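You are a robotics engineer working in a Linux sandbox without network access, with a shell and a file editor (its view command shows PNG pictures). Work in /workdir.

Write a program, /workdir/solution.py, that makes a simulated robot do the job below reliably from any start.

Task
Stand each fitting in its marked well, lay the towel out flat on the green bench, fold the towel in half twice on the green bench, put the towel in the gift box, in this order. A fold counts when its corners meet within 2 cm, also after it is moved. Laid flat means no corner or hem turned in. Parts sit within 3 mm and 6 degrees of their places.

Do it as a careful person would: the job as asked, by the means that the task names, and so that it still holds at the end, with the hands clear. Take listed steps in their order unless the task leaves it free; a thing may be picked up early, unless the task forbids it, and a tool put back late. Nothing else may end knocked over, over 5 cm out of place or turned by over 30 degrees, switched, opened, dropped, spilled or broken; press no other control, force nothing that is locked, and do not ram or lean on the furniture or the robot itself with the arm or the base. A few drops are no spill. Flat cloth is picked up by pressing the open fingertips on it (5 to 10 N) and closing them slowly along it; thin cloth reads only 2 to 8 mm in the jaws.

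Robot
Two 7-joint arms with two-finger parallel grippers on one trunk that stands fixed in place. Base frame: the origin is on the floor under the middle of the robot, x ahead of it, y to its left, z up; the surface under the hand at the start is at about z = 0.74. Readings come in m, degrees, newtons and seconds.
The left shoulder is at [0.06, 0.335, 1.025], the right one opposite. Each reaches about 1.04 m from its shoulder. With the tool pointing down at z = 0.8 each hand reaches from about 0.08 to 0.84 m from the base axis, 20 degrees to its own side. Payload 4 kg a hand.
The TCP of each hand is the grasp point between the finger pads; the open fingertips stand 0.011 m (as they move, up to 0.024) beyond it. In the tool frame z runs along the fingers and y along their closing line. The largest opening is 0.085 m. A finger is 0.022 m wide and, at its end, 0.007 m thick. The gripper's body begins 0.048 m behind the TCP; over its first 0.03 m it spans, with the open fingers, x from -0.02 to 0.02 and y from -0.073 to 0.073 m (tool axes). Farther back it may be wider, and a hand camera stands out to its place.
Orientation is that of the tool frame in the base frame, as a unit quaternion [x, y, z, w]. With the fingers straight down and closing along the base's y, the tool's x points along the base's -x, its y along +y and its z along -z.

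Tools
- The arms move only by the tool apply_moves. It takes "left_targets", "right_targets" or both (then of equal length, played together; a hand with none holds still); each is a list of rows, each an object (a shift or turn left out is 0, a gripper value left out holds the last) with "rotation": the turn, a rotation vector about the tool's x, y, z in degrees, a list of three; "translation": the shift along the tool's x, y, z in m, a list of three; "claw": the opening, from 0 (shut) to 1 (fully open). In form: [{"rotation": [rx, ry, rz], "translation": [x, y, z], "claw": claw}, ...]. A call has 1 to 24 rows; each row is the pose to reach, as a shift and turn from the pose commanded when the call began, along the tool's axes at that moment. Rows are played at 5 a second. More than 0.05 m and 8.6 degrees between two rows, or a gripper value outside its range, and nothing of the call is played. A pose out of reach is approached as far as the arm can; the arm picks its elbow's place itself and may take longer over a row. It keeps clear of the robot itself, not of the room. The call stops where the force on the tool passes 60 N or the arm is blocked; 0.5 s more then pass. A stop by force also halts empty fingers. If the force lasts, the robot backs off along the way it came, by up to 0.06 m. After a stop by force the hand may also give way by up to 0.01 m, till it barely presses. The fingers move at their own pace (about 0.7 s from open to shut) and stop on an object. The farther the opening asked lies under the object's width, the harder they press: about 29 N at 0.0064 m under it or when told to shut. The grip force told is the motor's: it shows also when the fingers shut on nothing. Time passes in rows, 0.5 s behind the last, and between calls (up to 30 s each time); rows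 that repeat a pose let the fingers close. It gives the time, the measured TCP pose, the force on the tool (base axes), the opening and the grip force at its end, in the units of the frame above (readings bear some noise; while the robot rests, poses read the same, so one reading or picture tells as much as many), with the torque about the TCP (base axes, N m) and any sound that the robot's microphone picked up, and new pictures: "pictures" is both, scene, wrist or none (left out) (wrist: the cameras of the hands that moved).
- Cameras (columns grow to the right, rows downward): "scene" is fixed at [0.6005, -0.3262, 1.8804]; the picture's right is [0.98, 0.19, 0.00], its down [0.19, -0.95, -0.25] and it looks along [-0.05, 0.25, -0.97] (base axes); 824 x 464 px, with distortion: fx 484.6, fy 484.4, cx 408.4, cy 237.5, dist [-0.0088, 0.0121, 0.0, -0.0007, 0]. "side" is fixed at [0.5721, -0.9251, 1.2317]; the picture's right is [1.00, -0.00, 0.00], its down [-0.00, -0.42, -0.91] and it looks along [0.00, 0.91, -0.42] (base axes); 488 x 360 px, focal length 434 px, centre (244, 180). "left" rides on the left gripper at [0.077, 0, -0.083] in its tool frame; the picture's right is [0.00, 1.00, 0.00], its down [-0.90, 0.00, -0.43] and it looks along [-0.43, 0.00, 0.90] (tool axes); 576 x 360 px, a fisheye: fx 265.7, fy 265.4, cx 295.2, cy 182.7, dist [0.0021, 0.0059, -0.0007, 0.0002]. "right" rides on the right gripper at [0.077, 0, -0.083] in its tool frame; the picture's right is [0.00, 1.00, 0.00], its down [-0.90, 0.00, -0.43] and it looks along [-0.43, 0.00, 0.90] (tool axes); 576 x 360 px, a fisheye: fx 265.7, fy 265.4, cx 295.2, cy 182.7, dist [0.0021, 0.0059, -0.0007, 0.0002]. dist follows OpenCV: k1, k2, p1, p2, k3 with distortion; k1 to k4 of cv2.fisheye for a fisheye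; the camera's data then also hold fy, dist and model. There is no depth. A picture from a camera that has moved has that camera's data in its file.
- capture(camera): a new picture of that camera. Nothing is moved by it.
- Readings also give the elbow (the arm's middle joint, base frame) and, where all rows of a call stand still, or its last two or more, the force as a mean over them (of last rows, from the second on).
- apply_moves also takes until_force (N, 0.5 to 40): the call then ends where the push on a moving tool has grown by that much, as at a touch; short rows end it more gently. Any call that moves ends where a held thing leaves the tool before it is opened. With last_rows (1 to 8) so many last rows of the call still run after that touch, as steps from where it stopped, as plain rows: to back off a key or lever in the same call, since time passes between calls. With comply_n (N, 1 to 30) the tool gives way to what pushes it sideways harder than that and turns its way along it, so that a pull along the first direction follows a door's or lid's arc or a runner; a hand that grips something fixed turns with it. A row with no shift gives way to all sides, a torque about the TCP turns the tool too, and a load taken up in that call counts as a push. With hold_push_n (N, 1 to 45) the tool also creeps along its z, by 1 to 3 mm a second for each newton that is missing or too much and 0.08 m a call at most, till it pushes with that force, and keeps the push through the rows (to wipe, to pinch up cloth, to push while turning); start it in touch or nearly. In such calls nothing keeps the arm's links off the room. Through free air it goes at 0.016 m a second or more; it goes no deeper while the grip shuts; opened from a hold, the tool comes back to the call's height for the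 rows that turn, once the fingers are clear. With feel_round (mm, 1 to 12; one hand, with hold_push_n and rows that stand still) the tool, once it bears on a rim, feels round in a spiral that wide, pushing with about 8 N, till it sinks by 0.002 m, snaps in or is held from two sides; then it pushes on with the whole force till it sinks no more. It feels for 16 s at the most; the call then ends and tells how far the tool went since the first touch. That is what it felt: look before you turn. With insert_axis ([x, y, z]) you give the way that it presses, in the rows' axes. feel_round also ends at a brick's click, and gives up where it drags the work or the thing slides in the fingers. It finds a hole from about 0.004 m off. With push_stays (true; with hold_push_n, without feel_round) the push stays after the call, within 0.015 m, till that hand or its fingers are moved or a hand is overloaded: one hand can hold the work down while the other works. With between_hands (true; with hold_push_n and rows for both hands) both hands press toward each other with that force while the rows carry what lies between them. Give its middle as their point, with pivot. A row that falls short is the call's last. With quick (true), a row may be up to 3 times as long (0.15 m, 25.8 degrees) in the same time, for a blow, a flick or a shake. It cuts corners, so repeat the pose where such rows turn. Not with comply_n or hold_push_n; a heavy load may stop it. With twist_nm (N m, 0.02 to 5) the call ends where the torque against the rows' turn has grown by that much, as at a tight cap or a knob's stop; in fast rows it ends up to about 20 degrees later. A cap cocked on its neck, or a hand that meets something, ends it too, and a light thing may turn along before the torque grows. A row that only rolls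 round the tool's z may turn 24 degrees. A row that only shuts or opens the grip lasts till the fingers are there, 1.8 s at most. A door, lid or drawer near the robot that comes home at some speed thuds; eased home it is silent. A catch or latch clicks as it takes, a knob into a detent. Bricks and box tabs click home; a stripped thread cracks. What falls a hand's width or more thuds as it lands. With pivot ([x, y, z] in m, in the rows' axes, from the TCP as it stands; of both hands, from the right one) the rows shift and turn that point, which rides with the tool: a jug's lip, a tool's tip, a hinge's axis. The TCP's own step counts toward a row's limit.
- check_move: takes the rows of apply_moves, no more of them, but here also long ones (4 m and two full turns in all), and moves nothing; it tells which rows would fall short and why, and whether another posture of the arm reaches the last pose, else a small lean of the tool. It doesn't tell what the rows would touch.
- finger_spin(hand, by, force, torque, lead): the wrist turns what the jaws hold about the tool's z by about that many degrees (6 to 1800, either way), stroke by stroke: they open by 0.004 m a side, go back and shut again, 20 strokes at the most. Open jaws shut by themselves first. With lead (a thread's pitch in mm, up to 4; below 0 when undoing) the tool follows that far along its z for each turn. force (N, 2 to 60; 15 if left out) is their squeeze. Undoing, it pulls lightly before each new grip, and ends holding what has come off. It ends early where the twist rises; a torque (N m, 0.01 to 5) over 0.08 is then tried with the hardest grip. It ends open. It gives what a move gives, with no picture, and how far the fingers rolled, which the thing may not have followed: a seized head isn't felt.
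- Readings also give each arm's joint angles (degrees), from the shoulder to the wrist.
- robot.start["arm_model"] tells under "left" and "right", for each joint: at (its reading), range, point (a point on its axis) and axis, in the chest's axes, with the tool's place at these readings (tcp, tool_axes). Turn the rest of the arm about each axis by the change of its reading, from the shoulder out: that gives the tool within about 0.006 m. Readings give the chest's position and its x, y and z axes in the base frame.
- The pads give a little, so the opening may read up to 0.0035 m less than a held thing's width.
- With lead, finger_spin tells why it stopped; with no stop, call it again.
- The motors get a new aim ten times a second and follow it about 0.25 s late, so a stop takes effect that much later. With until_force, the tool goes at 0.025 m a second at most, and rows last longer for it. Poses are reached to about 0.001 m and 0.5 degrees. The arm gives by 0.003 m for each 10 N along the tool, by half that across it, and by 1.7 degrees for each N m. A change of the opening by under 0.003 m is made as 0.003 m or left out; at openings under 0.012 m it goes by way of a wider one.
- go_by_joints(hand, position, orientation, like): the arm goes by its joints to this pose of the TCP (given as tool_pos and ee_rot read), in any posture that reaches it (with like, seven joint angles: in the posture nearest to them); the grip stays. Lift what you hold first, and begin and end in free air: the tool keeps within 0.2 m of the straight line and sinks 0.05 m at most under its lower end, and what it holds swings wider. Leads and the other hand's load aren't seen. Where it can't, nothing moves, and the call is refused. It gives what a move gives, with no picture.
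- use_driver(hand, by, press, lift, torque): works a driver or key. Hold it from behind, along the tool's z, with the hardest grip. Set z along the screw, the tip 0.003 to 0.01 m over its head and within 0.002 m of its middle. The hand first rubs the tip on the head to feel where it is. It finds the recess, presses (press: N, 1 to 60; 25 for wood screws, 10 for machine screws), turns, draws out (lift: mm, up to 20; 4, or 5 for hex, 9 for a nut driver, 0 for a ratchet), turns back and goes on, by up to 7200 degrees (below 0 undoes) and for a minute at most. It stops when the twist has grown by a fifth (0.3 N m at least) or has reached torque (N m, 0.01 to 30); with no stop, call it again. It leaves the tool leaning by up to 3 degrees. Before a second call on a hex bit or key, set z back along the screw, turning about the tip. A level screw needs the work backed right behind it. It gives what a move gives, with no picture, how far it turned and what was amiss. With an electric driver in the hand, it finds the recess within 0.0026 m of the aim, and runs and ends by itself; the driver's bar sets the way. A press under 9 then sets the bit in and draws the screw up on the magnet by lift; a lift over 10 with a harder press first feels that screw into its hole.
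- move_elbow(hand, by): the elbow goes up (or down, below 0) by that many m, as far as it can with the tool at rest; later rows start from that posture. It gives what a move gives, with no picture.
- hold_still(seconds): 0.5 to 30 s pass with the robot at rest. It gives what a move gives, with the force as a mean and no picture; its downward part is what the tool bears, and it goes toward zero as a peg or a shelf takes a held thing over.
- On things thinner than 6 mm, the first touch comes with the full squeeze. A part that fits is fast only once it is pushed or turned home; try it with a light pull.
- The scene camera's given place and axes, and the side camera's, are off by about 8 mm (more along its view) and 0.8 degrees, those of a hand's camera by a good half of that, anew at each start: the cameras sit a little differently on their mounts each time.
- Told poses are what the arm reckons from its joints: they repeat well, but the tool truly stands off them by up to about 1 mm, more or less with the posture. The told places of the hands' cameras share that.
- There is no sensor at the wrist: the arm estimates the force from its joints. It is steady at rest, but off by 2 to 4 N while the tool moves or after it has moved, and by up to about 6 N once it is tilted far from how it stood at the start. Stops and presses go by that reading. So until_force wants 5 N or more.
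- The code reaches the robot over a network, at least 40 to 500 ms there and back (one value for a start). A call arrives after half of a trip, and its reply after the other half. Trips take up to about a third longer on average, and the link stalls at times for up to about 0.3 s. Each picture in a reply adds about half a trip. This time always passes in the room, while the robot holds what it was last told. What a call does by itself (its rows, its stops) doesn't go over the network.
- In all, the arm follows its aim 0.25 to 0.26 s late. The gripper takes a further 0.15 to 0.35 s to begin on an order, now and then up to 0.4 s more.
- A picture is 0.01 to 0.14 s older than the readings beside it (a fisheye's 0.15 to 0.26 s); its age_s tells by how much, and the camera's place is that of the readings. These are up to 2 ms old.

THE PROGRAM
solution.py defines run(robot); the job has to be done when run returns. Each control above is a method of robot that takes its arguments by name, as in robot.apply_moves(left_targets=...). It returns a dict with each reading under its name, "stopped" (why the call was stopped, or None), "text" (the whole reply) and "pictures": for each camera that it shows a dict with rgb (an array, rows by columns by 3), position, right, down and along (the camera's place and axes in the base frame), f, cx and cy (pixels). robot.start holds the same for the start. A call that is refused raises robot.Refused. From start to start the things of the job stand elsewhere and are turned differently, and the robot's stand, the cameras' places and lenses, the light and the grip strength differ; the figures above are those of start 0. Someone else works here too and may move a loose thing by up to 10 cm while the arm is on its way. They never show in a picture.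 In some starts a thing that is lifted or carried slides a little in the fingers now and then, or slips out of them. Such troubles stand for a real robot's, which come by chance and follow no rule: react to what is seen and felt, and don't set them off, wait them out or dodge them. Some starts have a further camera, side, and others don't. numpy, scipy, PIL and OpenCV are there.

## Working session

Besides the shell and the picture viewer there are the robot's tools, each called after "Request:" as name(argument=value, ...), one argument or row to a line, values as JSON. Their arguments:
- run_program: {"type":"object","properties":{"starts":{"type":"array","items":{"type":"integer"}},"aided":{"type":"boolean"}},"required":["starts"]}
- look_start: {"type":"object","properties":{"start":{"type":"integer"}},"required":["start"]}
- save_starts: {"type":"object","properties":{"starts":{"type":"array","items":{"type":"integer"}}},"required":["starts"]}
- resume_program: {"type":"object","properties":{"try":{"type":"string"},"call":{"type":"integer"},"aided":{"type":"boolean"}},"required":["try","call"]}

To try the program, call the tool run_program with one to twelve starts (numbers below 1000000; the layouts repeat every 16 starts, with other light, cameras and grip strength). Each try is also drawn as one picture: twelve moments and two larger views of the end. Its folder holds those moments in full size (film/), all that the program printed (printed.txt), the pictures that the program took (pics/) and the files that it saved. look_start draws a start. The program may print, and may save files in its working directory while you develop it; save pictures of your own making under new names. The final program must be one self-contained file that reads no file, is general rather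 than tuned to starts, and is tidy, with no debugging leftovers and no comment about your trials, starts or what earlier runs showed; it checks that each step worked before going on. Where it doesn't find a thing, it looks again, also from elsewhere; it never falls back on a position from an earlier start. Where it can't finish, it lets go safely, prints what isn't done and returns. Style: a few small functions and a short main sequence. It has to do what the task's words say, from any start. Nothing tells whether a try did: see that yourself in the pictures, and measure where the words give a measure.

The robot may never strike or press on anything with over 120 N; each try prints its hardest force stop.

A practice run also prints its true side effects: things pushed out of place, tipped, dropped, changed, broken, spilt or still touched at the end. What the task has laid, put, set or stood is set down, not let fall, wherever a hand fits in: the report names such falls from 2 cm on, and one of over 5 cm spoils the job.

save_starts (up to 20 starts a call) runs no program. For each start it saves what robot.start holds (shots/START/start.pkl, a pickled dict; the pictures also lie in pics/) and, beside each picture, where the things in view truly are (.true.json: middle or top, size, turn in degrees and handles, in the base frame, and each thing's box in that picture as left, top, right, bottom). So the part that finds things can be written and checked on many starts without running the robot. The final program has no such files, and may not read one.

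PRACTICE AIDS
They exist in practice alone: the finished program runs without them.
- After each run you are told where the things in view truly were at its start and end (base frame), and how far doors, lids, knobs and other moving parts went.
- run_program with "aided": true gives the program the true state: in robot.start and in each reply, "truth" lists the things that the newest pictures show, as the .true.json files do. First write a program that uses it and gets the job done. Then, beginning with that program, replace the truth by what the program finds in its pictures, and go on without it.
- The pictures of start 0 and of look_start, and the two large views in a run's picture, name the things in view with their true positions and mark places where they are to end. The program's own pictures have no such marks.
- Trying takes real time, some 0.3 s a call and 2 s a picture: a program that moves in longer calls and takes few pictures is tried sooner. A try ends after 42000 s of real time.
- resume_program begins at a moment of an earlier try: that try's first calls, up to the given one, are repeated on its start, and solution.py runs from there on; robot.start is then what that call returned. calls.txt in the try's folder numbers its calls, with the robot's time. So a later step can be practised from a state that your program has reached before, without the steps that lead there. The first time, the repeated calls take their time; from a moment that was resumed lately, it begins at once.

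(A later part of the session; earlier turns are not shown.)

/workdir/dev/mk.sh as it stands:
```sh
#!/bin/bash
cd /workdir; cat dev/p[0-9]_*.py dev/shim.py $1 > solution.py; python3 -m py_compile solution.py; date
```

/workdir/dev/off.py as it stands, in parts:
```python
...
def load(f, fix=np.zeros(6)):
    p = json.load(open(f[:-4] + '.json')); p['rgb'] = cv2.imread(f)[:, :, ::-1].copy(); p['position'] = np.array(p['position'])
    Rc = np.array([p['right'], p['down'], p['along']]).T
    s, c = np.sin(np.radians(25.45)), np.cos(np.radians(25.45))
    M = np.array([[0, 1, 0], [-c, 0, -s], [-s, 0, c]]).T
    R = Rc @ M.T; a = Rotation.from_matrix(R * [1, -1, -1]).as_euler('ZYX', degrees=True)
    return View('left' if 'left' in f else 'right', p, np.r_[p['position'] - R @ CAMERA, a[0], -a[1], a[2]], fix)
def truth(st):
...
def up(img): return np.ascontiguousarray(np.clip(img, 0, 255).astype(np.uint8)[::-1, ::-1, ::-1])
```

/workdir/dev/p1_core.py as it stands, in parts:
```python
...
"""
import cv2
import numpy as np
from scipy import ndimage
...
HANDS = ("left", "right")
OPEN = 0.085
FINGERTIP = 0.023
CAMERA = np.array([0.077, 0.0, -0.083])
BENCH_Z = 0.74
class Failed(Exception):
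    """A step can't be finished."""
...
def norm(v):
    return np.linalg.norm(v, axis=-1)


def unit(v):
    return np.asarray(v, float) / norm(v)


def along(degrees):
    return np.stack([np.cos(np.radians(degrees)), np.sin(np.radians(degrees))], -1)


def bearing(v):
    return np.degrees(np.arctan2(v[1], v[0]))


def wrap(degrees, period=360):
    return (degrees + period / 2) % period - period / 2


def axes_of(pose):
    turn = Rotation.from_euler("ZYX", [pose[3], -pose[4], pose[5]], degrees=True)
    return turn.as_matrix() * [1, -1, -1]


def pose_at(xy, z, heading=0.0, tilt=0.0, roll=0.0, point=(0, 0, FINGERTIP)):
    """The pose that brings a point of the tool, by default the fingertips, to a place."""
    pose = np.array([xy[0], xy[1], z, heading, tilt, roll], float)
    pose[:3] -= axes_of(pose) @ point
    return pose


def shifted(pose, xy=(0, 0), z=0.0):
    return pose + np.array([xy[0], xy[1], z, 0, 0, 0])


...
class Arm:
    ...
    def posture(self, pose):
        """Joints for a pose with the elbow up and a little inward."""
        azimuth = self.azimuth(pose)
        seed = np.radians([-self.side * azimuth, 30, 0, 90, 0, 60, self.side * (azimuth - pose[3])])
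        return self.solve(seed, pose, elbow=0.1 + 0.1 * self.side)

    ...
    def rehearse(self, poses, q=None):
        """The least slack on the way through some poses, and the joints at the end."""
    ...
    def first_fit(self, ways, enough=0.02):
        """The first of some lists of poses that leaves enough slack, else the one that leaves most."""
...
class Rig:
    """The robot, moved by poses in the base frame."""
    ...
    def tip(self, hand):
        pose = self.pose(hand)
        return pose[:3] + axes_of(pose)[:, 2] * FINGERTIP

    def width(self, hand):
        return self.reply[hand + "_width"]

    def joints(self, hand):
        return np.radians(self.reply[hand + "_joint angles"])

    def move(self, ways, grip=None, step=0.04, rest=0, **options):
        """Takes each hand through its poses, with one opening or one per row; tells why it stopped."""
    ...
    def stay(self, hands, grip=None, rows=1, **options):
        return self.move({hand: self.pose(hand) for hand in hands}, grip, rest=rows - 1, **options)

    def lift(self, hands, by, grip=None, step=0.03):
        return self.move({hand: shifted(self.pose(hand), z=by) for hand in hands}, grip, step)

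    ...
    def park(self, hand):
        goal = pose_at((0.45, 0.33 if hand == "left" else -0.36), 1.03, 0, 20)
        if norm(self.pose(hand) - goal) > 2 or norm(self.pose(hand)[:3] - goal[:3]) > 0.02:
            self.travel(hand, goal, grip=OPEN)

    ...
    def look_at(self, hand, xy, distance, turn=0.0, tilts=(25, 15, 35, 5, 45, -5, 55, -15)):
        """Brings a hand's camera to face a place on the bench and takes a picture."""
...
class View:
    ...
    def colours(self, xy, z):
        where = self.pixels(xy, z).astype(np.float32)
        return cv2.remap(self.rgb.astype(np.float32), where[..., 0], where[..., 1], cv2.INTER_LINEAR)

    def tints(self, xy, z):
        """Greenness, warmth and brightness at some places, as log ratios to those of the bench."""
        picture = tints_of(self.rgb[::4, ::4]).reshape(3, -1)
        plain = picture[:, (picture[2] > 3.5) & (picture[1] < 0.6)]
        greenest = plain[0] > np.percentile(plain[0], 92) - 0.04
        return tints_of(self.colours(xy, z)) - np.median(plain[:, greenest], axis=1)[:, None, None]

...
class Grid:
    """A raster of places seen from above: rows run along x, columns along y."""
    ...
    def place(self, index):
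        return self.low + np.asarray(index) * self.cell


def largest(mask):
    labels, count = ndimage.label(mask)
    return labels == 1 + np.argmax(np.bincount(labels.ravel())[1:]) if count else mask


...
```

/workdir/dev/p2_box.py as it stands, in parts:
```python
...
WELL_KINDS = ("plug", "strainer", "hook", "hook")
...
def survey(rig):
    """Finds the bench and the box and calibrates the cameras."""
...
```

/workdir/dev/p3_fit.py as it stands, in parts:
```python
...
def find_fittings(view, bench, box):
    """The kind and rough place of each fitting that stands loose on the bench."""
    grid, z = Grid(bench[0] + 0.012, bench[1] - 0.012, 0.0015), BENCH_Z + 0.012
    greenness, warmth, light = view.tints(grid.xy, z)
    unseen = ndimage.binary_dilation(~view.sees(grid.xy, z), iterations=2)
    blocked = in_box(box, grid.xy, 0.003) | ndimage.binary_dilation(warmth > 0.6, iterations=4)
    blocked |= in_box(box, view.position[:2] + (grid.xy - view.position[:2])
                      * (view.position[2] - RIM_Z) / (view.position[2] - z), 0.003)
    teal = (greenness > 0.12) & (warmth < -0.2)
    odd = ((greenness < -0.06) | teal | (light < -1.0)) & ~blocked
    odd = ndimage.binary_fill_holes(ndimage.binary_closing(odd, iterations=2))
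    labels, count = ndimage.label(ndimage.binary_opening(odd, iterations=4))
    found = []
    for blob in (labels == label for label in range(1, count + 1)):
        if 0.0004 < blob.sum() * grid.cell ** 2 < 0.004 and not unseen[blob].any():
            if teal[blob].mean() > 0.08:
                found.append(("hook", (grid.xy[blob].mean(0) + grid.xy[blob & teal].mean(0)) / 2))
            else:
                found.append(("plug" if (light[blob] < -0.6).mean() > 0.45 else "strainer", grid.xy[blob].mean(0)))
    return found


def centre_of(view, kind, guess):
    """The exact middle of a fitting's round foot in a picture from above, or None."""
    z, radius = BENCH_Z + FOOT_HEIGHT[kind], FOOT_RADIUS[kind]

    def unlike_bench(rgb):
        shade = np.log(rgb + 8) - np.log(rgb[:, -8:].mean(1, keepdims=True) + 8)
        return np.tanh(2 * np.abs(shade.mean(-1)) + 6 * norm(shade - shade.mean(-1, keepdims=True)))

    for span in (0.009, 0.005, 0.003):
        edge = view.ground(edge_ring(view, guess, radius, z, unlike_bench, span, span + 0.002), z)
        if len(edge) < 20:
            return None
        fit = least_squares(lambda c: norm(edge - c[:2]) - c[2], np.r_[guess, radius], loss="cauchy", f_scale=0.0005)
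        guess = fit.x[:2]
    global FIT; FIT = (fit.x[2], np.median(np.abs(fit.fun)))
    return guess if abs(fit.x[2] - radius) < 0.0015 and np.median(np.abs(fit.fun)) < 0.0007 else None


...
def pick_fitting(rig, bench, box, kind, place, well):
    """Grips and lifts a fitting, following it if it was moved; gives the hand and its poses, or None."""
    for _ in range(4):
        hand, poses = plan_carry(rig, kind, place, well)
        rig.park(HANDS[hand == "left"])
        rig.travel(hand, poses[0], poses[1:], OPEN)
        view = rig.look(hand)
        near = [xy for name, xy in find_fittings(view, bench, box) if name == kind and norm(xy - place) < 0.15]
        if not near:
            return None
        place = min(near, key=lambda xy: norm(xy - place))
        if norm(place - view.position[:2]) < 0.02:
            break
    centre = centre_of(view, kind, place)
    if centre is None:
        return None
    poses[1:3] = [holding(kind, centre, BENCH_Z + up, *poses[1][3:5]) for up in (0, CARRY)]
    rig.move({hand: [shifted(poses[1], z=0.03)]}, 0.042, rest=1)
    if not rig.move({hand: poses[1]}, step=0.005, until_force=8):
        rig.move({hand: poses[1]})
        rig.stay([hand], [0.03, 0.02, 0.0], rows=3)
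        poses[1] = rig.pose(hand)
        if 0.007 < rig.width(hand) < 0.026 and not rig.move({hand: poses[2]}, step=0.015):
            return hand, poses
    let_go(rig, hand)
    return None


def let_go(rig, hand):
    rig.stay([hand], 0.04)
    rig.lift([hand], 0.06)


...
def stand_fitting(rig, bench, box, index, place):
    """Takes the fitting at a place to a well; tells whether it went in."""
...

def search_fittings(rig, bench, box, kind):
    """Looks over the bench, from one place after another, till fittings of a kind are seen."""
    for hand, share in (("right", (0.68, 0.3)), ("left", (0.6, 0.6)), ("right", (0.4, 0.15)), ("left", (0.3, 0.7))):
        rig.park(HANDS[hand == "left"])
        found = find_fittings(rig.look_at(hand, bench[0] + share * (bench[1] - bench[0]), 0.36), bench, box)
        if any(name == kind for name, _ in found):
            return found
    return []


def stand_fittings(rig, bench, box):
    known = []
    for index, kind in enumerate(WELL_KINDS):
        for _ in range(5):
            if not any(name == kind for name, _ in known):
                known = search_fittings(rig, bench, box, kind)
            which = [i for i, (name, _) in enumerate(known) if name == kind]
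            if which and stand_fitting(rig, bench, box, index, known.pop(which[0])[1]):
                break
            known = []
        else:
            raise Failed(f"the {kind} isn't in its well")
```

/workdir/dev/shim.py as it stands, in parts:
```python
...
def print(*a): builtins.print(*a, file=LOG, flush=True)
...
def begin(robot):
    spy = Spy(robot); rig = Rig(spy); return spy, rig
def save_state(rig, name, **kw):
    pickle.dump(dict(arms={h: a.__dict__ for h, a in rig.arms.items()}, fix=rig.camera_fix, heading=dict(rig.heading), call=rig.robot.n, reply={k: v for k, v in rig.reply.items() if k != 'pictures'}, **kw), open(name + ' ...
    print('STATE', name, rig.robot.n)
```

```bash
cd /workdir; python3 - <<'E'
p='dev/p3_fit.py'; s=open(p).read()
s=s.replace('''            if teal[blob].mean() > 0.08:
                found.append(("hook", (grid.xy[blob].mean(0) + grid.xy[blob & teal].mean(0)) / 2))
            else:
                found.append(("plug" if (light[blob] < -0.6).mean() > 0.45 else "strainer", grid.xy[blob].mean(0)))
''','''            darkest, dark, brightest = np.percentile(light[blob], [10, 30, 95])
            if teal[blob].mean() > 0.08:
                found.append(("hook", (grid.xy[blob].mean(0) + grid.xy[blob & teal].mean(0)) / 2))
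            elif darkest < -0.15 and brightest > darkest + 0.3:
                found.append(("plug" if dark < -0.62 else "strainer", grid.xy[blob].mean(0)))
''')
s=s.replace("    global FIT; FIT = (fit.x[2], np.median(np.abs(fit.fun)))\n","")
s=s.replace('''        near = [xy for name, xy in find_fittings(view, bench, box) if name == kind and norm(xy - place) < 0.15]
''','''        near = [xy for name, xy in find_fittings(view, bench, box) if norm(xy - place) < (0.15 if name == kind else 0.015)]
''')
s=s.replace('''    rig.stay([hand], 0.04)
    rig.lift([hand], 0.06)''','''    rig.stay([hand], min(max(rig.width(hand) + 0.009, 0.02), OPEN))
    rig.lift([hand], 0.06)''')
a=s.index('def search_fittings')
s=s[:a]+'''def stand_fittings(rig, bench, box):
    lookouts = itertools.cycle([("right", (0.68, 0.3)), ("left", (0.6, 0.6)), ("right", (0.4, 0.15)), ("left", (0.3, 0.7))])
    known = []
    for index, kind in enumerate(WELL_KINDS):
        for _ in range(16):
            which = [i for i, (name, _) in enumerate(known) if name == kind]
            if not which:
                hand, share = next(lookouts)
                rig.park(OTHER[hand])
                known = find_fittings(rig.look_at(hand, bench[0] + share * (bench[1] - bench[0]), 0.36), bench, box)
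            elif stand_fitting(rig, bench, box, index, known.pop(which[0])[1]):
                break
        else:
            raise Failed(f"the {kind} isn't in its well")
'''
s=s.replace('rig.park(HANDS[hand == "left"])','rig.park(OTHER[hand])')
open(p,'w').write(s)
p='dev/p1_core.py'; s=open(p).read()
s=s.replace('import cv2\n','import itertools\n\nimport cv2\n',1).replace('OPEN = 0.085\n','OTHER = {"left": "right", "right": "left"}\nOPEN = 0.085\n')
open(p,'w').write(s)
E
cat dev/base1.py | sed -n 60,115p; cat dev/e3.py; python3 - <<'E'
import re
for st in range(8):
    L=open(f'/workdir/runs/005_start{st}/log.txt').read()
    r=re.findall(r'^\d+ (\d+)s\((\d+)\)',L,re.M); print(st,r[-1][0],sum(int(b) for a,b in r))
E
ls -la --time-style=full-iso runs/005_start*/log.txt; ls runs/005_start1; head -c 600 runs/005_start1/calls.txt
```

```text
        K = s.kin[h]; d = pose[:2] - K.pt[1][:2]; az = np.degrees(np.arctan2(d[1], d[0])); sg = 1 if h == 'left' else -1
        q = np.radians([-sg * az, 30, 0, 90, 0, 60, -sg * (pose[3] - az)])
        q, e = K.ik(q, pose[:3], orient(*pose[3:]), 30, np.radians(j3))
        t = time.time()
        s.head[h] = pose[3]
        s.last = s.robot.go_by_joints(hand=h, position=pose[:3].tolist(), orientation=Rot.from_matrix(orient(*pose[3:])).as_quat().tolist(), like=np.degrees(q).tolist())
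        s.note('joints', t); say('    like', np.degrees(q).round(), e.round(4), 'got', s.last[h + '_joint angles'])
    def move(s, step=0.04, turn=8.0, pictures=None, hold=0, **kw):
        goals = {h: np.atleast_2d(kw.pop(h)) for h in HANDS if h in kw}
        claw = kw.pop('claw', {})
        cur = {h: s.pose(h) for h in goals}; paths = {h: [] for h in goals}
        for k in range(len(next(iter(goals.values())))):
            n = max(1, *[int(np.ceil(max(np.linalg.norm((goals[h][k] - cur[h])[:3]) / step, np.linalg.norm((goals[h][k] - cur[h])[3:]) / turn * 1.05))) for h in goals])
            for h in goals:
                paths[h] += list(np.linspace(cur[h], goals[h][k], n + 1)[1:]); cur[h] = goals[h][k]
        for h in paths: paths[h] += [paths[h][-1]] * hold
        N = len(next(iter(paths.values())))
        ref = {h: s.raw(h) for h in goals}
        for a in range(0, N, 24):
            args = {}
            for h in goals:
                p0, R0 = ref[h]; rows = []
                for i, g in list(enumerate(paths[h]))[a:a + 24]:
                    R = orient(*g[3:])
                    r = dict(translation=(R0.T @ (g[:3] - p0)).tolist(), rotation=Rot.from_matrix(R0.T @ R).as_rotvec(degrees=True).tolist())
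                    if h in claw:
                        c = np.atleast_1d(claw[h]); r['claw'] = float(c[min(i, len(c) - 1)] / 0.085)
                    rows.append(r)
                args[h + '_targets'] = rows; ref[h] = (g[:3], R); s.head[h] = g[3]
            if pictures and a + 24 >= N: args['pictures'] = pictures
            t = time.time()
            s.last = s.robot.apply_moves(**args, **kw)
            s.note('move', t)
            if s.last['stopped']: break
        return s.last
    def note(s, what, t):
        L = s.last
        say(len(s.log) + 1, what, '%.1f (%.0f)' % (L['clock'], time.time() - t), *[f"{h[0]}:{s.pose(h)[:3]}{s.pose(h)[3:].round()} w{L.get(h+'_width')} F{L.get(h+'_ft_force')}" for h in HANDS], (L['stopped'] or '')[:90])
        s.log.append({k: v for k, v in L.items() if k != 'pictures'})
        if L.get('truth'):
            s.tr = L['truth'] + [t for t in s.tr or [] if t['name'] not in [x['name'] for x in L['truth']]]
            for t in L['truth']:
                if t['name'] == 'towel': say('      T', t['own_corners'], t['lies_open'], t['top_z'])
    def truth(s, name): return [t for t in s.tr if t['name'] == name]
    def corners(s): return np.array(s.truth('towel')[0]['own_corners'])
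    def tip(s, h):
        p, R = s.raw(h); return p + R[:, 2] * 0.02
    def at_tip(s, xy, z, heading, tilt, roll=0):
        p = P(xy, z, heading, tilt, roll); p[:3] -= orient(heading, tilt, roll)[:, 2] * 0.023; return p
    def pinch(s, h, xy, heading=None, w=0.03, hover=True, tilt=None):
        heading, t = s.lean(h, xy, heading=heading); tilt = t if tilt is None else tilt
        low = 0.011 * abs(np.sin(np.radians(tilt)))
        if hover: s.joints(h, s.at_tip(xy, 0.84, heading, tilt))
        s.move(**{h: s.at_tip(xy, 0.755 + low, heading, tilt)}, claw={h: w}, hold=2, pictures='wrist')
        s.move(**{h: s.at_tip(xy, 0.735 + low, heading, tilt)}, until_force=6, step=0.004)
        s.move(**{h: s.pose(h)}, hold=11, claw={h: np.r_[w, w, w, np.linspace(w, 0, 7)]}, hold_push_n=7, pictures='wrist')
def run(robot):
    g = Rig(robot)
    bx, by, _ = g.truth('green bench')[0]['top']; x0, y0 = bx - 0.3, by - 0.084
    X = max(x0 + 0.06, 0.36)
    g.joints('right', P((0.45, -0.25), 1.0, 10, 20))
    g.joints('left', P((0.45, 0.25), 1.0, 0, 20))
    C = g.corners(); c = np.array(g.truth('towel')[0]['centre'])
    g.pinch('left', C[2, :2] + 0.02 * unit(c[:2] - C[2, :2]))
    up = g.pose('left'); up[2] = 0.95
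    g.move(left=[up, P((X + 0.08, y0 + 0.1), 1.28, -20, 45)], hold=2, pictures='both')
    g.move(left=[P((X + 0.08, y0 + 0.1), 1.24, -20, 45), P((X + 0.08, y0 + 0.38), 0.95, -20, 10)], hold=2, step=0.03, pictures='both')
    g.move(right=P((X + 0.05, y0 + 0.0), 0.92, 45, 20), hold=2, pictures='wrist')
    C = g.corners(); d = np.linalg.norm(C - g.tip('left'), axis=1); k = np.argmax(d); say('d', d)
    g.pinch('right', C[k, :2] + 0.025 * unit(g.tip('left')[:2] - C[k, :2]))
    up = g.pose('right'); up[2] = 0.9
    g.move(right=up)
    g.move(left=P((X + 0.05, y0 + 0.42), 1.07, 0, 10), right=P((X + 0.05, y0 + 0.02), 1.07, 30, 25), hold=2, pictures='both')
    for s in (0.43, 0.45, 0.47):
        g.move(right=P((X + 0.05, y0 + 0.42 - s), 1.07, 30, 25), hold=2, pictures='scene')
    robot.capture(camera='side')
    print('done')
0 138 384
1 160 488
2 171 506
3 194 577
4 100 259
5 184 576
6 124 353
7 166 511
-rw-r--r-- 1 agent agent 5134 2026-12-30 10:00:18.373000082 +0000 runs/005_start0/log.txt
-rw-r--r-- 1 agent agent 8124 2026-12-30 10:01:14.236997574 +0000 runs/005_start1/log.txt
-rw-r--r-- 1 agent agent 8559 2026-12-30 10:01:25.441301829 +0000 runs/005_start2/log.txt
-rw-r--r-- 1 agent agent 8337 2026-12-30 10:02:41.851281566 +0000 runs/005_start3/log.txt
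-rw-r--r-- 1 agent agent 3845 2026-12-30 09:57:19.305008124 +0000 runs/005_start4/log.txt
-rw-r--r-- 1 agent agent 8540 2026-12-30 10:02:41.316993663 +0000 runs/005_start5/log.txt
-rw-r--r-- 1 agent agent 5021 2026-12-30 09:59:41.041001759 +0000 runs/005_start6/log.txt
-rw-r--r-- 1 agent agent 8291 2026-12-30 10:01:29.893914886 +0000 runs/005_start7/log.txt
calls.txt
film
film.png
fit.pkl
log.pkl
log.txt
pics
printed.txt
solution.py
v
1 5.4 s apply_moves
2 6.4 s apply_moves
3 7.2 s apply_moves
4 8.1 s apply_moves
5 10.1 s apply_moves
6 10.9 s apply_moves
7 14.0 s apply_moves
8 18.1 s apply_moves
9 19.7 s apply_moves
10 23.1 s apply_moves
11 27.9 s go_by_joints
12 28.7 s apply_moves
13 32.8 s apply_moves
14 35.5 s go_by_joints
15 39.6 s apply_moves
16 40.5 s apply_moves
17 44.1 s apply_moves
18 46.5 s go_by_joints
19 47.3 s apply_moves
20 50.7 s apply_moves
21 53.4 s go_by_joints
22 54.2 s apply_moves
23 57.7 s apply_moves
24 58.5 s apply_moves
25 61.5 s apply_moves
26 65.4 s go_by_joints
27 66.9 s apply_moves
28 68.2 s appl
```

```bash
cd /workdir; ls dev; tail -22 dev/p3_fit.py; grep -n "OTHER\|itertools" dev/p1_core.py
```

```text
base0.py
base1.py
e1.py
e2.py
e3.py
e4.py
kin.py
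mk.sh
mont.py
off.py
p1_core.py
p2_box.py
p3_fit.py
shim.py
vis0.py
    if rig.width(hand) > 0.007:
        here = rig.pose(hand)
        rig.move({hand: [shifted(here, z=lifted[2] - here[2]), lifted, shifted(gripped, z=0.012)]}, step=0.025)
        rig.move({hand: shifted(gripped, z=-0.002)}, step=0.002, until_force=6)
    let_go(rig, hand)
    return False


def stand_fittings(rig, bench, box):
    lookouts = itertools.cycle([("right", (0.68, 0.3)), ("left", (0.6, 0.6)), ("right", (0.4, 0.15)), ("left", (0.3, 0.7))])
    known = []
    for index, kind in enumerate(WELL_KINDS):
        for _ in range(16):
            which = [i for i, (name, _) in enumerate(known) if name == kind]
            if not which:
                hand, share = next(lookouts)
                rig.park(OTHER[hand])
                known = find_fittings(rig.look_at(hand, bench[0] + share * (bench[1] - bench[0]), 0.36), bench, box)
            elif stand_fitting(rig, bench, box, index, known.pop(which[0])[1]):
                break
        else:
            raise Failed(f"the {kind} isn't in its well")
6:import itertools
15:OTHER = {"left": "right", "right": "left"}
```

```bash
cd /workdir; cat > dev/p4_see.py <<'E'


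# ---------------------------------------------------------------- seeing the towel

CLOTH_Z = BENCH_Z + 0.004
Corner = collections.namedtuple("Corner", "point edges angle clean")


class Outline:
    """The towel's outline, seen from above in one or more pictures."""

    def __init__(self, views, bench):
        self.grid = Grid(bench[0] - 0.02, bench[1], 0.0015)
        cloth, bare, self.seen = np.zeros((3, *self.grid.xy.shape[:2]), bool)
        for view in views:
            greenness, warmth, light = view.tints(self.grid.xy, CLOTH_Z)
            sees = view.sees(self.grid.xy, CLOTH_Z)
            cloth |= sees & (warmth > 0.6) & (greenness < -0.1)
            bare |= sees & (warmth < 0.3) & (greenness > -0.08) & (light > -0.9)
            self.seen |= sees
        self.mask = ndimage.binary_fill_holes(largest(ndimage.binary_opening(cloth & ~bare, iterations=2)))
        self.area = self.mask.sum() * self.grid.cell ** 2
        self.depth = ndimage.distance_transform_edt(self.mask) * self.grid.cell
        self.bare = ndimage.binary_dilation(bare, iterations=5)
        self.line = self.trace() if self.area > 0.002 else np.zeros((0, 2))

    def trace(self):
        """Points round the outline, 2 mm apart and anticlockwise."""
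        ring = max(cv2.findContours(self.mask.astype(np.uint8), cv2.RETR_EXTERNAL, cv2.CHAIN_APPROX_NONE)[0], key=len)
        ring = ndimage.gaussian_filter1d(self.grid.place(ring[:, 0, ::-1]), 1.5, axis=0, mode="wrap")
        way = np.r_[0, np.cumsum(norm(np.diff(ring, axis=0)))]
        return np.stack([np.interp(np.arange(0, way[-1], 0.002), way, side) for side in ring.T], -1)

    def at(self, raster, xy):
        return ndimage.map_coordinates(raster, (np.atleast_2d(xy) - self.grid.low).T / self.grid.cell, order=0)

    def corners(self):
        """The outline's tips; a clean one is square and has straight edges."""
        ahead, behind = (np.roll(self.line, shift, 0) - self.line for shift in (-14, 14))
        angles = np.degrees(np.arctan2(cross(ahead, behind), (ahead * behind).sum(1))) % 360
        found = []
        for index in np.flatnonzero((angles < 135) & (angles == ndimage.minimum_filter1d(angles, 25, mode="wrap"))):
            sides = [self.line[(index + way * np.arange(4, 26)) % len(self.line)] for way in (1, -1)]
            edges = np.array([unit(side[11:].mean(0) - side[:11].mean(0)) for side in sides])
            angle = wrap(bearing(edges[1]) - bearing(edges[0]))
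            wavy = max(np.std(cross(side, edge)) for side, edge in zip(sides, edges))
            point, clean = self.line[index], abs(angle - 90) < 17 and wavy < 0.0015
            if clean:
                middles = [side.mean(0) for side in sides]
                point = middles[0] + edges[0] * cross(middles[1] - middles[0], edges[1]) / cross(*edges)
                clean = norm(point - self.line[index]) < 0.008
            if self.at(self.bare, self.line[index])[0]:
                found.append(Corner(point if clean else self.line[index], edges, angle, clean))
        return found
E
python3 - <<'E'
p='/workdir/dev/p1_core.py'; s=open(p).read()
s=s.replace('import itertools\n','import collections\nimport itertools\n')
s=s.replace('def along(degrees):','def cross(a, b):\n    return a[..., 0] * b[..., 1] - a[..., 1] * b[..., 0]\n\n\ndef along(degrees):')
open(p,'w').write(s)
E
cat > /tmp/t5.py <<'E'
exec(open('/workdir/dev/off.py').read())
ims=[]
for st,fs in ((0,['003_left']),(1,['003_left']),(2,['003_left']),(5,['003_left']),(6,['003_left']),(7,['003_left'])):
    T=truth(st); tb=T['green bench_top'][0]; bench=np.array([tb-[.3,.465],tb+[.3,.465]])
    V=[load(f'/workdir/runs/005_start{st}/v/{f}.png') for f in fs]
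    t=time.time(); o=Outline(V,bench); C=o.corners(); print(st,o.area,time.time()-t,[(c.point.round(3),round(c.angle),c.clean) for c in C])
    im=np.clip(V[0].colours(o.grid.xy,CLOTH_Z),0,255).astype(np.uint8).copy()
    for p in o.line: i=((p-o.grid.low)/o.grid.cell).astype(int); im[i[0],i[1]]=(255,0,0)
    for c in C: i=((c.point-o.grid.low)/o.grid.cell).astype(int); cv2.circle(im,(int(i[1]),int(i[0])),4,(0,0,255) if c.clean else (255,255,255),1)
    ims.append(up(im)[:,:400])
cv2.imwrite('/tmp/m.png',np.vstack([np.hstack(ims[:3]),np.hstack(ims[3:])]))
E
python3 /tmp/t5.py
```

```text
0 8.775e-05 0.22986173629760742 []
1 0.0007830000000000001 0.18033576011657715 []
2 6.3e-05 0.1791219711303711 []
5 0.0003465 0.16297292709350586 []
6 0.00010575000000000001 0.17146635055541992 []
7 0.00054675 0.16042399406433105 []
```

View /tmp/m.png

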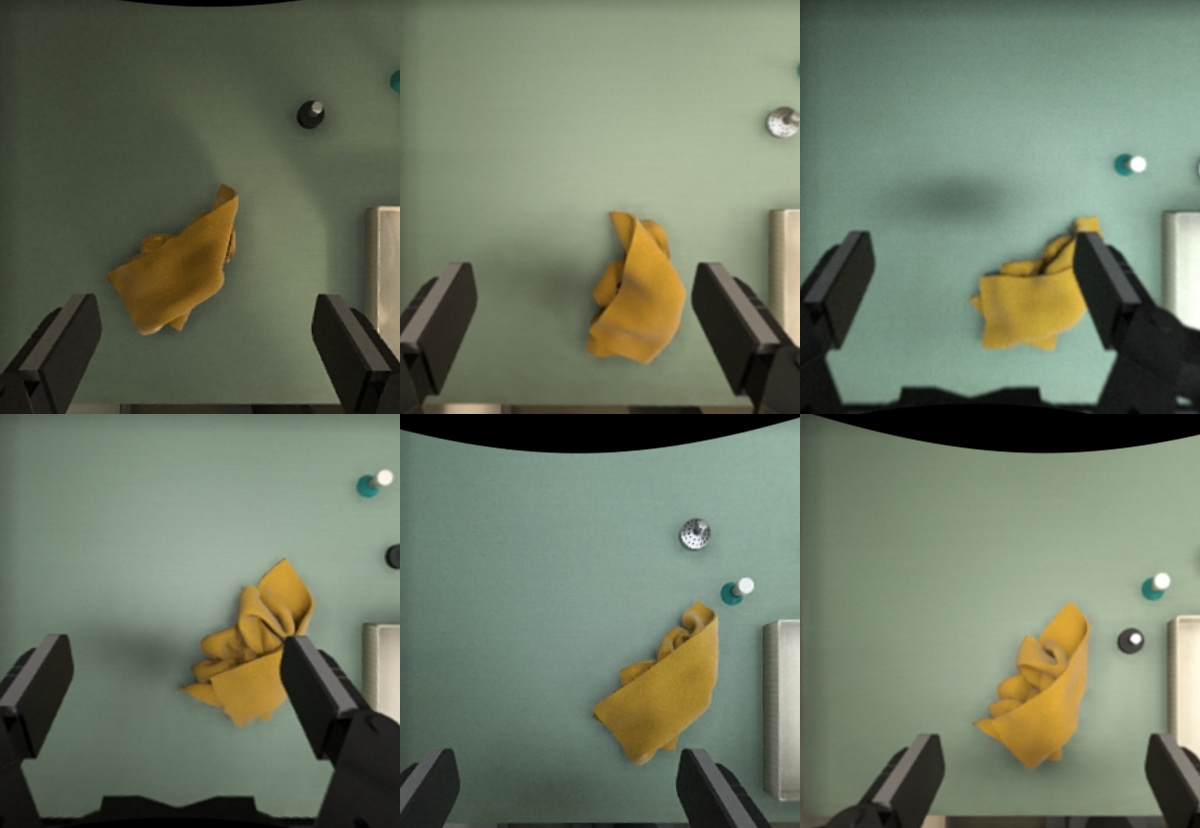

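```bash
cd /workdir; sed -i 's/cloth |= sees & (warmth > 0.6) & (greenness < -0.1)/cloth |= sees \& (warmth > 0.7)/' dev/p4_see.py; python3 /tmp/t5.py
cat > dev/p5_hold.py <<'E'


# ---------------------------------------------------------------- handling the towel

TOWEL = np.array([0.3, 0.4])
HOLDS = 0.0012


class Lost(Exception):
    """The towel isn't in the hand, or not where the hand can take it."""


def reaching(arm, xy, z, heading):
    """A pose for the fingertips at a place, the fingers leaning outward as much as the arm needs."""
    outward = along(arm.azimuth(xy) - heading)
    poses = [pose_at(xy, z, heading, lean * outward[0], lean * outward[1]) for lean in (0, 10, -10, 20, -20, 30, 40, 50, 60, 70)]
    return arm.first_fit(([pose] for pose in poses), 0.05)[1][0]


def scan(rig, hand, bench, centre):
    """The towel's outline, from two pictures round a place."""
    return Outline([rig.look_at(hand, centre + (shift, 0), 0.42) for shift in (0.0, -0.12)], bench)


def pinch_pose(arm, xy, closing, headings=None):
    """A pose with both fingertips on the bench that closes along a direction, or None."""
    azimuth = arm.azimuth(xy)
    nearest = azimuth + wrap(bearing(closing) + 90 - azimuth, 180)
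    headings = headings or (nearest, nearest - np.sign(nearest - azimuth) * 180)
    ways = ([pose_at(xy, BENCH_Z + up, heading, tilt) for up in (0.11, 0.0)]
            for tilt in (0, 10, -10, 20, -20, 30, -30) for heading in headings)
    slack, way = arm.first_fit(ways, 0.03)
    return way[1] if slack > 0.005 else None


def pinch(rig, hand, pose, opening, drift=(0, 0), force=7):
    """Presses the open fingertips on the cloth and closes them along it, the hand drifting meanwhile."""
    rig.travel(hand, shifted(pose, z=0.11), [pose], opening)
    rig.move({hand: shifted(pose, z=0.035)}, opening, step=0.025, rest=1)
    rig.move({hand: shifted(pose, z=-0.012)}, step=0.005, until_force=6)
    touch = rig.pose(hand)
    shares = np.r_[0, 0, np.linspace(0, 1, 9)[1:]]
    rig.move({hand: [shifted(touch, share * np.array(drift)) for share in np.r_[0, shares]]},
             np.r_[opening * (1 - shares), 0], hold_push_n=force)
    rig.lift([hand], 0.008)
    if rig.width(hand) < HOLDS:
        raise Lost


def carry(rig, ways, step=0.03, rest=0):
    if rig.move(ways, step=step, rest=rest) or min(rig.width(hand) for hand in ways) < HOLDS:
        raise Lost


def release(rig, hands, opening=0.04):
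    rig.stay(hands, opening)
    rig.lift(hands, 0.09)


def unpinch(rig, hand, opening, drift, force=6):
    """Sets a pleat down and spreads it out again with the fingertips."""
    rig.move({hand: shifted(rig.pose(hand), z=-0.03)}, step=0.004, until_force=5)
    touch = rig.pose(hand)
    shares = np.linspace(0, 1, 9)[1:]
    rig.move({hand: [shifted(touch, share * np.array(drift)) for share in np.r_[0, shares]]},
             np.r_[0.006 + (opening - 0.006) * shares, opening], hold_push_n=force)
    rig.lift([hand], 0.06)


def trail(rig, hand, line):
    """Hangs the towel from one hand and lays it down along a line."""
    arm, here = rig.arms[hand], rig.pose(hand)
    heading = arm.azimuth(line[0])
    stations = ((rig.tip(hand), 0.2, here[3]), (line[0], 0.54, heading), (line[1], 0.04, heading))
    poses = [reaching(arm, xy, BENCH_Z + up, turn) for xy, up, turn in stations]
    carry(rig, {hand: poses[:2]}, rest=4)
    snap(rig)
    carry(rig, {hand: poses[2:]})


def lay(rig, end, way, drop, turns, low=0.012, stretch=0.0):
    """Lifts the towel with both hands till it hangs, and draws it out along x, ending round a place."""
    tips = {hand: rig.tip(hand)[:2] for hand in HANDS}
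    span = tips["left"] - tips["right"]
    travel = min(drop + 0.07, 0.36)
    ways = {}
    for hand in HANDS:
        arm, heading = rig.arms[hand], rig.pose(hand)[3]
        final = end + (0, arm.side * (norm(span) + stretch) / 2)
        final_heading = turns.get(hand, heading + 90 - bearing(span))
        stations = ((tips[hand], 0.12, heading), (final - (way * travel, 0), drop + 0.04, final_heading),
                    (final - (way * (travel - 0.1), 0), drop - 0.03, final_heading),
                    (final - (way * 0.03, 0), low + 0.025, final_heading), (final, low, final_heading))
        ways[hand] = [reaching(arm, xy, BENCH_Z + up, turn) for xy, up, turn in stations]
        print('lay', hand, arm.rehearse([rig.pose(hand), *ways[hand]], rig.joints(hand))[0])
    carry(rig, {hand: ways[hand][:2] for hand in HANDS}, rest=4)
    snap(rig)
    carry(rig, {hand: ways[hand][2:] for hand in HANDS})
E
cat > dev/e5.py <<'E'
def snap(rig):
    for cam in ('scene', 'side'):
        if cam in rig.robot.start['pictures']: rig.robot.capture(camera=cam)
def show(rig, o, views=None):
    C = o.corners(); print('OUTLINE area %.3f' % (o.area / .12), [(c.point.round(3).tolist(), round(c.angle), int(c.clean)) for c in C]); return C
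def tip_pinch(rig, hand, o, c, across):
    near = o.mask & (norm(o.grid.xy - c.point) < 0.06)
    axis = unit(o.grid.xy[near].mean(0) - c.point)
    if across: xy, closing, opening = c.point + 0.028 * axis, along(bearing(axis) + 90), 0.08
    else: xy, closing, opening = c.point + 0.036 * axis, axis, 0.045
    pose = pinch_pose(rig.arms[hand], xy, closing)
    print('TIP', hand, c.point, axis, across, pose)
    if pose is None: raise Lost
    pinch(rig, hand, pose, opening)
def corner_pinch(rig, hand, c, toward):
    k = int(np.argmax(c.edges @ unit(toward - c.point))); e1, e2 = c.edges[k], c.edges[1 - k]
    pose = pinch_pose(rig.arms[hand], c.point + 0.034 * e1 + 0.016 * e2, e1)
    print('CORNER', hand, c.point, e1, e2, pose)
    if pose is None: raise Lost
    pinch(rig, hand, pose, 0.046, 0.02 * e1)
    return e2
def flatten(rig, spy, bench, box, across):
    y0 = box[1] + 0.131; yc = y0 + 0.235; xn = max(bench[0, 0] + 0.045, 0.345); xf = xn + 0.29; mid = np.array([xn + 0.145, yc])
    for h in HANDS: rig.park(h)
    o = scan(rig, 'left', bench, mid); C = show(rig, o)
    centre = o.grid.xy[o.mask].mean(0)
    tip_pinch(rig, 'left', o, max(C, key=lambda c: norm(c.point - centre) - c.angle / 3000), across)
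    trail(rig, 'left', [np.array([mid[0], y0 + 0.0]), np.array([mid[0] - 0.03, y0 + 0.46])]); snap(rig)
    o = scan(rig, 'right', bench, mid - (0, 0.14)); C = show(rig, o)
    tip_pinch(rig, 'right', o, max(C, key=lambda c: norm(c.point - rig.tip('left')[:2])), across)
    print('SPAN', norm(rig.tip('left') - rig.tip('right')))
    lay(rig, np.array([xn + 0.01, yc]), -1, 0.27, {'left': -10, 'right': 30}, low=0.045); snap(rig)
    save_state(rig, 'W', bench=bench, box=box)
    rig.lift(['left'], -0.025); release(rig, ['left'])
    o = scan(rig, 'left', bench, mid + (0.04, 0.03)); C = show(rig, o)
    grip = rig.tip('right')[:2]; print('dist', [round(norm(c.point - grip), 3) for c in C])
    C = [c for c in C if c.clean and c.point[0] > xn + 0.1]
    if not C: raise Lost
    c = min(C, key=lambda c: abs(norm(c.point - grip) - 0.37))
    body = corner_pinch(rig, 'left', c, grip)
    span = rig.tip('left')[:2] - grip; print('SPAN', norm(span))
    way = 1 if cross(span, body) > 0 else -1
    lay(rig, np.array([xf if way > 0 else xn + 0.01, yc]), way, 0.29, {'right': 30}); snap(rig)
    save_state(rig, 'laid', bench=bench, box=box)
    unpinch(rig, 'left', 0.046, (0, 0.02)); unpinch(rig, 'right', 0.046, (0, -0.0))
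    rig.park('right'); o = scan(rig, 'left', bench, mid); C = show(rig, o); snap(rig)
    save_state(rig, 'flat1', bench=bench, box=box)
    pairs = [(a, b) for a in C for b in C if a.clean and b.clean and a.point[1] - b.point[1] > 0.22 and abs(norm(a.point - b.point) - 0.39) < 0.03]
    if not pairs: raise Lost
    a, b = min(pairs, key=lambda p: (p[0].point[0] + p[1].point[0]) * way)
    corner_pinch(rig, 'left', a, b.point); body = corner_pinch(rig, 'right', b, a.point)
    way = 1 if body[0] < 0 else -1
    lay(rig, np.array([xf if way > 0 else xn + 0.01, yc]), way, 0.29, {}); snap(rig)
    save_state(rig, 'laid2', bench=bench, box=box)
    unpinch(rig, 'left', 0.046, (0, 0.02)); unpinch(rig, 'right', 0.046, (0, -0.02))
    rig.park('right'); o = scan(rig, 'left', bench, mid); C = show(rig, o); snap(rig)
    save_state(rig, 'flat2', bench=bench, box=box)
def run(robot):
    spy, rig = begin(robot); print(os.getcwd(), sys.argv)
    try:
        bench, box = survey(rig)
        print('bench', bench.ravel(), 'box', box, 'fix', rig.camera_fix)
        stand_fittings(rig, bench, box)
        save_state(rig, 'fit', bench=bench, box=box)
        for attempt in range(3):
            try:
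                flatten(rig, spy, bench, box, (int(box[0] * 20) + attempt) % 2); break
            except Lost:
                print('LOST'); snap(rig); release(rig, HANDS)
                if spy.log[-1][1]['clock'] > 300: break
    except Failed as e:
        builtins.print('FAILED', e); print('FAILED', e)
    pickle.dump(spy.log, open('log.pkl', 'wb'))
E
python3 - <<'E'
exec(open('/workdir/dev/off.py').read())
class R: pass
r=R(); r.start=pickle.load(open(f'/workdir/shots/7/start.pkl','rb')); rig=Rig(r)
print(r.start['pictures'].keys())
for h,xy,z,hd in (('right',(.65,.1),.75,0),('right',(.65,.1),.75,90),('right',(.65,.1),1.05,-70),('left',(.5,0),1.28,-30),('left',(.35,.4),.75,-90)):
    a=rig.arms[h]; p=reaching(a,np.array(xy),z,hd); print(p, axes_of(p)[:,2], along(a.azimuth(xy)), a.slack(a.posture(p)))
E
```

```text
0 0.019566 0.22994279861450195 [(array([0.395, 0.264]), 137, np.False_), (array([0.605, 0.197]), 22, np.False_), (array([0.528, 0.312]), 122, np.False_), (array([0.469, 0.372]), 34, np.False_), (array([0.393, 0.325]), 65, np.False_)]
1 0.017703 0.19865655899047852 [(array([0.294, 0.118]), 118, np.False_), (array([0.473, 0.087]), 53, np.False_), (array([0.514, 0.164]), 34, np.False_), (array([0.399, 0.193]), 149, np.False_), (array([0.308, 0.199]), 75, np.False_)]
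2 0.01652625 0.21131229400634766 [(array([0.421, 0.105]), 69, np.False_), (array([0.366, 0.21 ]), 160, np.False_), (array([0.331, 0.225]), 141, np.False_), (array([0.268, 0.208]), 74, np.False_), (array([0.264, 0.111]), 121, np.False_)]
5 0.0188055 0.1731095314025879 [(array([0.321, 0.126]), 133, np.False_), (array([0.335, 0.081]), 88, np.False_), (array([0.569, 0.059]), 82, np.True_), (array([0.516, 0.12 ]), 142, np.False_), (array([0.441, 0.181]), 117, np.False_), (array([0.407, 0.191]), -152, np.False_), (array([0.37 , 0.203]), 102, np.False_)]
6 0.021080250000000002 0.1770648956298828 [(array([0.425, 0.108]), 65, np.False_), (array([0.65 , 0.042]), 0, np.False_), (array([0.633, 0.054]), 132, np.False_), (array([0.608, 0.078]), 158, np.False_), (array([0.553, 0.146]), 125, np.False_), (array([0.489, 0.2  ]), 78, np.True_)]
7 0.021489750000000002 0.20343756675720215 [(array([0.419, 0.199]), 155, np.False_), (array([0.544, 0.162]), 32, np.False_), (array([0.649, 0.18 ]), 72, np.False_), (array([0.591, 0.249]), 125, np.False_), (array([0.531, 0.28 ]), 173, np.False_), (array([0.467, 0.316]), 93, np.False_), (array([0.407, 0.24 ]), 127, np.False_)]
dict_keys(['scene', 'right', 'left', 'side'])
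[0.6468 0.0976 0.7727 0.     8.0504 5.9322] [ 0.1393  0.1034 -0.9848] [0.805  0.5932] 0.1331698779165093
[ 0.6468  0.0976  0.7727 90.      5.9322 -8.0504] [ 0.14    0.1023 -0.9848] [0.805  0.5932] 0.13324318915346436
[  0.6436   0.0954   1.0716 -70.      -5.642   19.1877] [ 0.2771  0.1997 -0.9399] [0.805  0.5932] 0.08067636051105033
[  0.4909   0.007    1.2999 -30.      29.7679  -3.7248] [ 0.3966 -0.304  -0.8662] [ 0.7972 -0.6037] 0.1261555969096754
[  0.3539   0.4009   0.7727 -90.       2.1739  -9.7608] [-0.1695 -0.0374 -0.9848] [0.9761 0.2174] 0.08398792719069169
```

```bash
cd /workdir; ./dev/mk.sh dev/e5.py
```

```text
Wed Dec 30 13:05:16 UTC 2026
```

Request:
run_program(
  starts=[0,4,6,9,10,11],
  aided=true,
)

```text
start 0: the program ran to its end; ended at 364 s after 175 calls; force stops 0; side effects: none; picture: runs/006_start0/film.png
truly, at the start (base frame, m): bath plug middle [0.707, 0.07, 0.757], turned -26.0 degrees; drain strainer middle [0.691, -0.107, 0.758], turned 112.0 degrees; suction hook middle [0.777, -0.276, 0.759], turned -121.0 degrees; suction hook middle [0.761, -0.069, 0.759], turned 162.0 degrees; towel middle [0.485, 0.258, 0.765], its own corners [[0.466, 0.373, 0.743], [0.498, 0.294, 0.743], [0.605, 0.2, 0.746], [0.473, 0.363, 0.761]], 20% lying open; green bench top [0.585, 0.07, 0.74], turned -90.0 degrees; gift box top [0.445, -0.108, 0.744], turned -90.0 degrees; gift box middle [0.445, -0.145, 0.757], turned -90.0 degrees
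truly, at the end (base frame, m): bath plug middle [0.352, -0.239, 0.761], turned -99.0 degrees; drain strainer middle [0.412, -0.238, 0.762], turned 78.0 degrees; suction hook middle [0.53, -0.239, 0.763], turned -114.0 degrees; suction hook middle [0.473, -0.239, 0.763], turned 154.0 degrees; towel middle [0.496, 0.196, 0.743], its own corners [[0.717, 0.127, 0.747], [0.642, 0.386, 0.745], [0.264, 0.265, 0.743], [0.362, 0.007, 0.746]], 99% lying open; green bench top [0.585, 0.07, 0.74], turned -90.0 degrees; gift box top [0.445, -0.108, 0.744], turned -90.0 degrees; gift box middle [0.445, -0.145, 0.757], turned -90.0 degrees

start 4: the program ran to its end; ended at 382 s after 213 calls; force stops 0; side effects: none; picture: runs/006_start4/film.png
truly, at the start (base frame, m): bath plug middle [0.692, 0.077, 0.757], turned -51.0 degrees; drain strainer middle [0.64, -0.077, 0.758], turned -99.0 degrees; suction hook middle [0.7, -0.19, 0.759], turned -103.0 degrees; suction hook middle [0.645, -0.291, 0.759], turned -110.0 degrees; towel middle [0.442, 0.174, 0.768], its own corners [[0.346, 0.248, 0.753], [0.447, 0.217, 0.743], [0.552, 0.208, 0.743], [0.385, 0.253, 0.761]], 19% lying open; green bench top [0.585, 0.02, 0.74], turned -90.0 degrees; gift box top [0.445, -0.158, 0.744], turned -90.0 degrees; gift box middle [0.445, -0.195, 0.757], turned -90.0 degrees
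truly, at the end (base frame, m): bath plug middle [0.352, -0.288, 0.761], turned -15.0 degrees; drain strainer middle [0.412, -0.289, 0.762], turned -86.0 degrees; suction hook middle [0.473, -0.288, 0.763], turned -110.0 degrees; suction hook middle [0.53, -0.288, 0.763], turned -110.0 degrees; towel middle [0.576, 0.191, 0.749], its own corners [[0.653, 0.337, 0.743], [0.417, 0.357, 0.771], [0.74, 0.168, 0.743], [0.645, 0.027, 0.743]], 54% lying open; green bench top [0.585, 0.02, 0.74], turned -90.0 degrees; gift box top [0.445, -0.157, 0.744], turned -90.0 degrees; gift box middle [0.445, -0.194, 0.757], turned -90.0 degrees

start 6: the program ran to its end; ended at 477 s after 248 calls; force stops 0; side effects: none; picture: runs/006_start6/film.png
truly, at the start (base frame, m): bath plug middle [0.736, -0.154, 0.757], turned -97.0 degrees; drain strainer middle [0.752, 0.04, 0.758], turned -19.0 degrees; suction hook middle [0.667, -0.018, 0.759], turned 104.0 degrees; suction hook middle [0.688, -0.304, 0.759], turned -154.0 degrees; towel middle [0.525, 0.088, 0.765], its own corners [[0.482, 0.19, 0.743], [0.532, 0.121, 0.743], [0.656, 0.034, 0.743], [0.497, 0.191, 0.76]], 20% lying open; green bench top [0.635, 0.02, 0.74], turned -90.0 degrees; gift box top [0.495, -0.158, 0.744], turned -90.0 degrees; gift box middle [0.495, -0.195, 0.757], turned -90.0 degrees
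truly, at the end (base frame, m): bath plug middle [0.402, -0.289, 0.761], turned -165.0 degrees; drain strainer middle [0.463, -0.29, 0.762], turned -41.0 degrees; suction hook middle [0.522, -0.289, 0.763], turned 82.0 degrees; suction hook middle [0.58, -0.289, 0.763], turned -153.0 degrees; towel middle [0.502, 0.177, 0.743], its own corners [[0.631, 0.376, 0.743], [0.368, 0.367, 0.744], [0.365, -0.017, 0.745], [0.628, -0.02, 0.743]], 96% lying open; green bench top [0.635, 0.02, 0.74], turned -90.0 degrees; gift box top [0.495, -0.158, 0.744], turned -90.0 degrees; gift box middle [0.495, -0.195, 0.757], turned -90.0 degrees

start 9: the program ran to its end; ended at 334 s after 163 calls; force stops 0; side effects: none; picture: runs/006_start9/film.png
truly, at the start (base frame, m): bath plug middle [0.606, -0.322, 0.757], turned 67.0 degrees; drain strainer middle [0.675, -0.25, 0.758], turned 168.0 degrees; suction hook middle [0.628, -0.112, 0.759], turned -149.0 degrees; suction hook middle [0.789, -0.101, 0.759], turned 177.0 degrees; towel middle [0.497, 0.189, 0.773], its own corners [[0.404, 0.263, 0.758], [0.508, 0.223, 0.743], [0.604, 0.211, 0.743], [0.457, 0.27, 0.757]], 18% lying open; green bench top [0.585, 0.07, 0.74], turned -90.0 degrees; gift box top [0.445, -0.108, 0.744], turned -90.0 degrees; gift box middle [0.445, -0.145, 0.757], turned -90.0 degrees
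truly, at the end (base frame, m): bath plug middle [0.351, -0.239, 0.761], turned 22.0 degrees; drain strainer middle [0.411, -0.239, 0.762], turned 145.0 degrees; suction hook middle [0.472, -0.238, 0.763], turned -158.0 degrees; suction hook middle [0.53, -0.239, 0.763], turned 170.0 degrees; towel middle [0.414, 0.221, 0.752], its own corners [[0.338, 0.021, 0.75], [0.467, 0.185, 0.743], [0.331, 0.414, 0.743], [0.458, 0.302, 0.743]], 44% lying open; green bench top [0.585, 0.07, 0.74], turned -90.0 degrees; gift box top [0.445, -0.108, 0.744], turned -90.0 degrees; gift box middle [0.445, -0.145, 0.757], turned -90.0 degrees

start 10: the program ran to its end; ended at 340 s after 180 calls; force stops 0; side effects: none; picture: runs/006_start10/film.png
truly, at the start (base frame, m): bath plug middle [0.622, -0.223, 0.757], turned -114.0 degrees; drain strainer middle [0.688, 0.052, 0.758], turned -93.0 degrees; suction hook middle [0.747, -0.216, 0.759], turned 21.0 degrees; suction hook middle [0.723, -0.073, 0.759], turned -9.0 degrees; towel middle [0.432, 0.233, 0.764], its own corners [[0.328, 0.307, 0.749], [0.455, 0.315, 0.743], [0.539, 0.272, 0.743], [0.369, 0.302, 0.77]], 23% lying open; green bench top [0.585, 0.12, 0.74], turned -90.0 degrees; gift box top [0.445, -0.058, 0.744], turned -90.0 degrees; gift box middle [0.445, -0.095, 0.757], turned -90.0 degrees
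truly, at the end (base frame, m): bath plug middle [0.352, -0.188, 0.761], turned -160.0 degrees; drain strainer middle [0.411, -0.188, 0.762], turned -128.0 degrees; suction hook middle [0.53, -0.188, 0.763], turned 27.0 degrees; suction hook middle [0.472, -0.188, 0.763], turned -12.0 degrees; towel middle [0.523, 0.385, 0.753], its own corners [[0.469, 0.375, 0.743], [0.549, 0.251, 0.743], [0.549, 0.265, 0.753], [0.512, 0.488, 0.743]], 39% lying open; green bench top [0.585, 0.12, 0.74], turned -90.0 degrees; gift box top [0.445, -0.057, 0.744], turned -90.0 degrees

start 11: the program ran to its end; ended at 425 s after 215 calls; force stops 1, the hardest at 116 N; side effects: none; picture: runs/006_start11/film.png
truly, at the start (base frame, m): bath plug middle [0.516, 0.043, 0.757], turned -132.0 degrees; drain strainer middle [0.625, 0.014, 0.758], turned -92.0 degrees; suction hook middle [0.688, -0.246, 0.759], turned -13.0 degrees; suction hook middle [0.734, -0.105, 0.759], turned 48.0 degrees; towel middle [0.4, 0.251, 0.764], its own corners [[0.345, 0.358, 0.758], [0.413, 0.284, 0.744], [0.527, 0.159, 0.752], [0.394, 0.315, 0.772]], 23% lying open; green bench top [0.535, 0.07, 0.74], turned -90.0 degrees; gift box top [0.395, -0.108, 0.744], turned -90.0 degrees; gift box middle [0.395, -0.145, 0.757], turned -90.0 degrees
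truly, at the end (base frame, m): bath plug middle [0.303, -0.238, 0.761], turned 120.0 degrees; drain strainer middle [0.362, -0.238, 0.762], turned -160.0 degrees; suction hook middle [0.422, -0.238, 0.763], turned -37.0 degrees; suction hook middle [0.481, -0.238, 0.763], turned 41.0 degrees; towel middle [0.569, 0.189, 0.75], its own corners [[0.396, 0.271, 0.743], [0.639, 0.405, 0.743], [0.495, 0.135, 0.743], [0.593, 0.031, 0.761]], 58% lying open; green bench top [0.535, 0.07, 0.74], turned -90.0 degrees; gift box top [0.395, -0.107, 0.744], turned -90.0 degrees; gift box middle [0.395, -0.144, 0.757], turned -90.0 degrees; banded plush roll middle [0.585, -0.65, 0.767], turned 0.0 degrees
```

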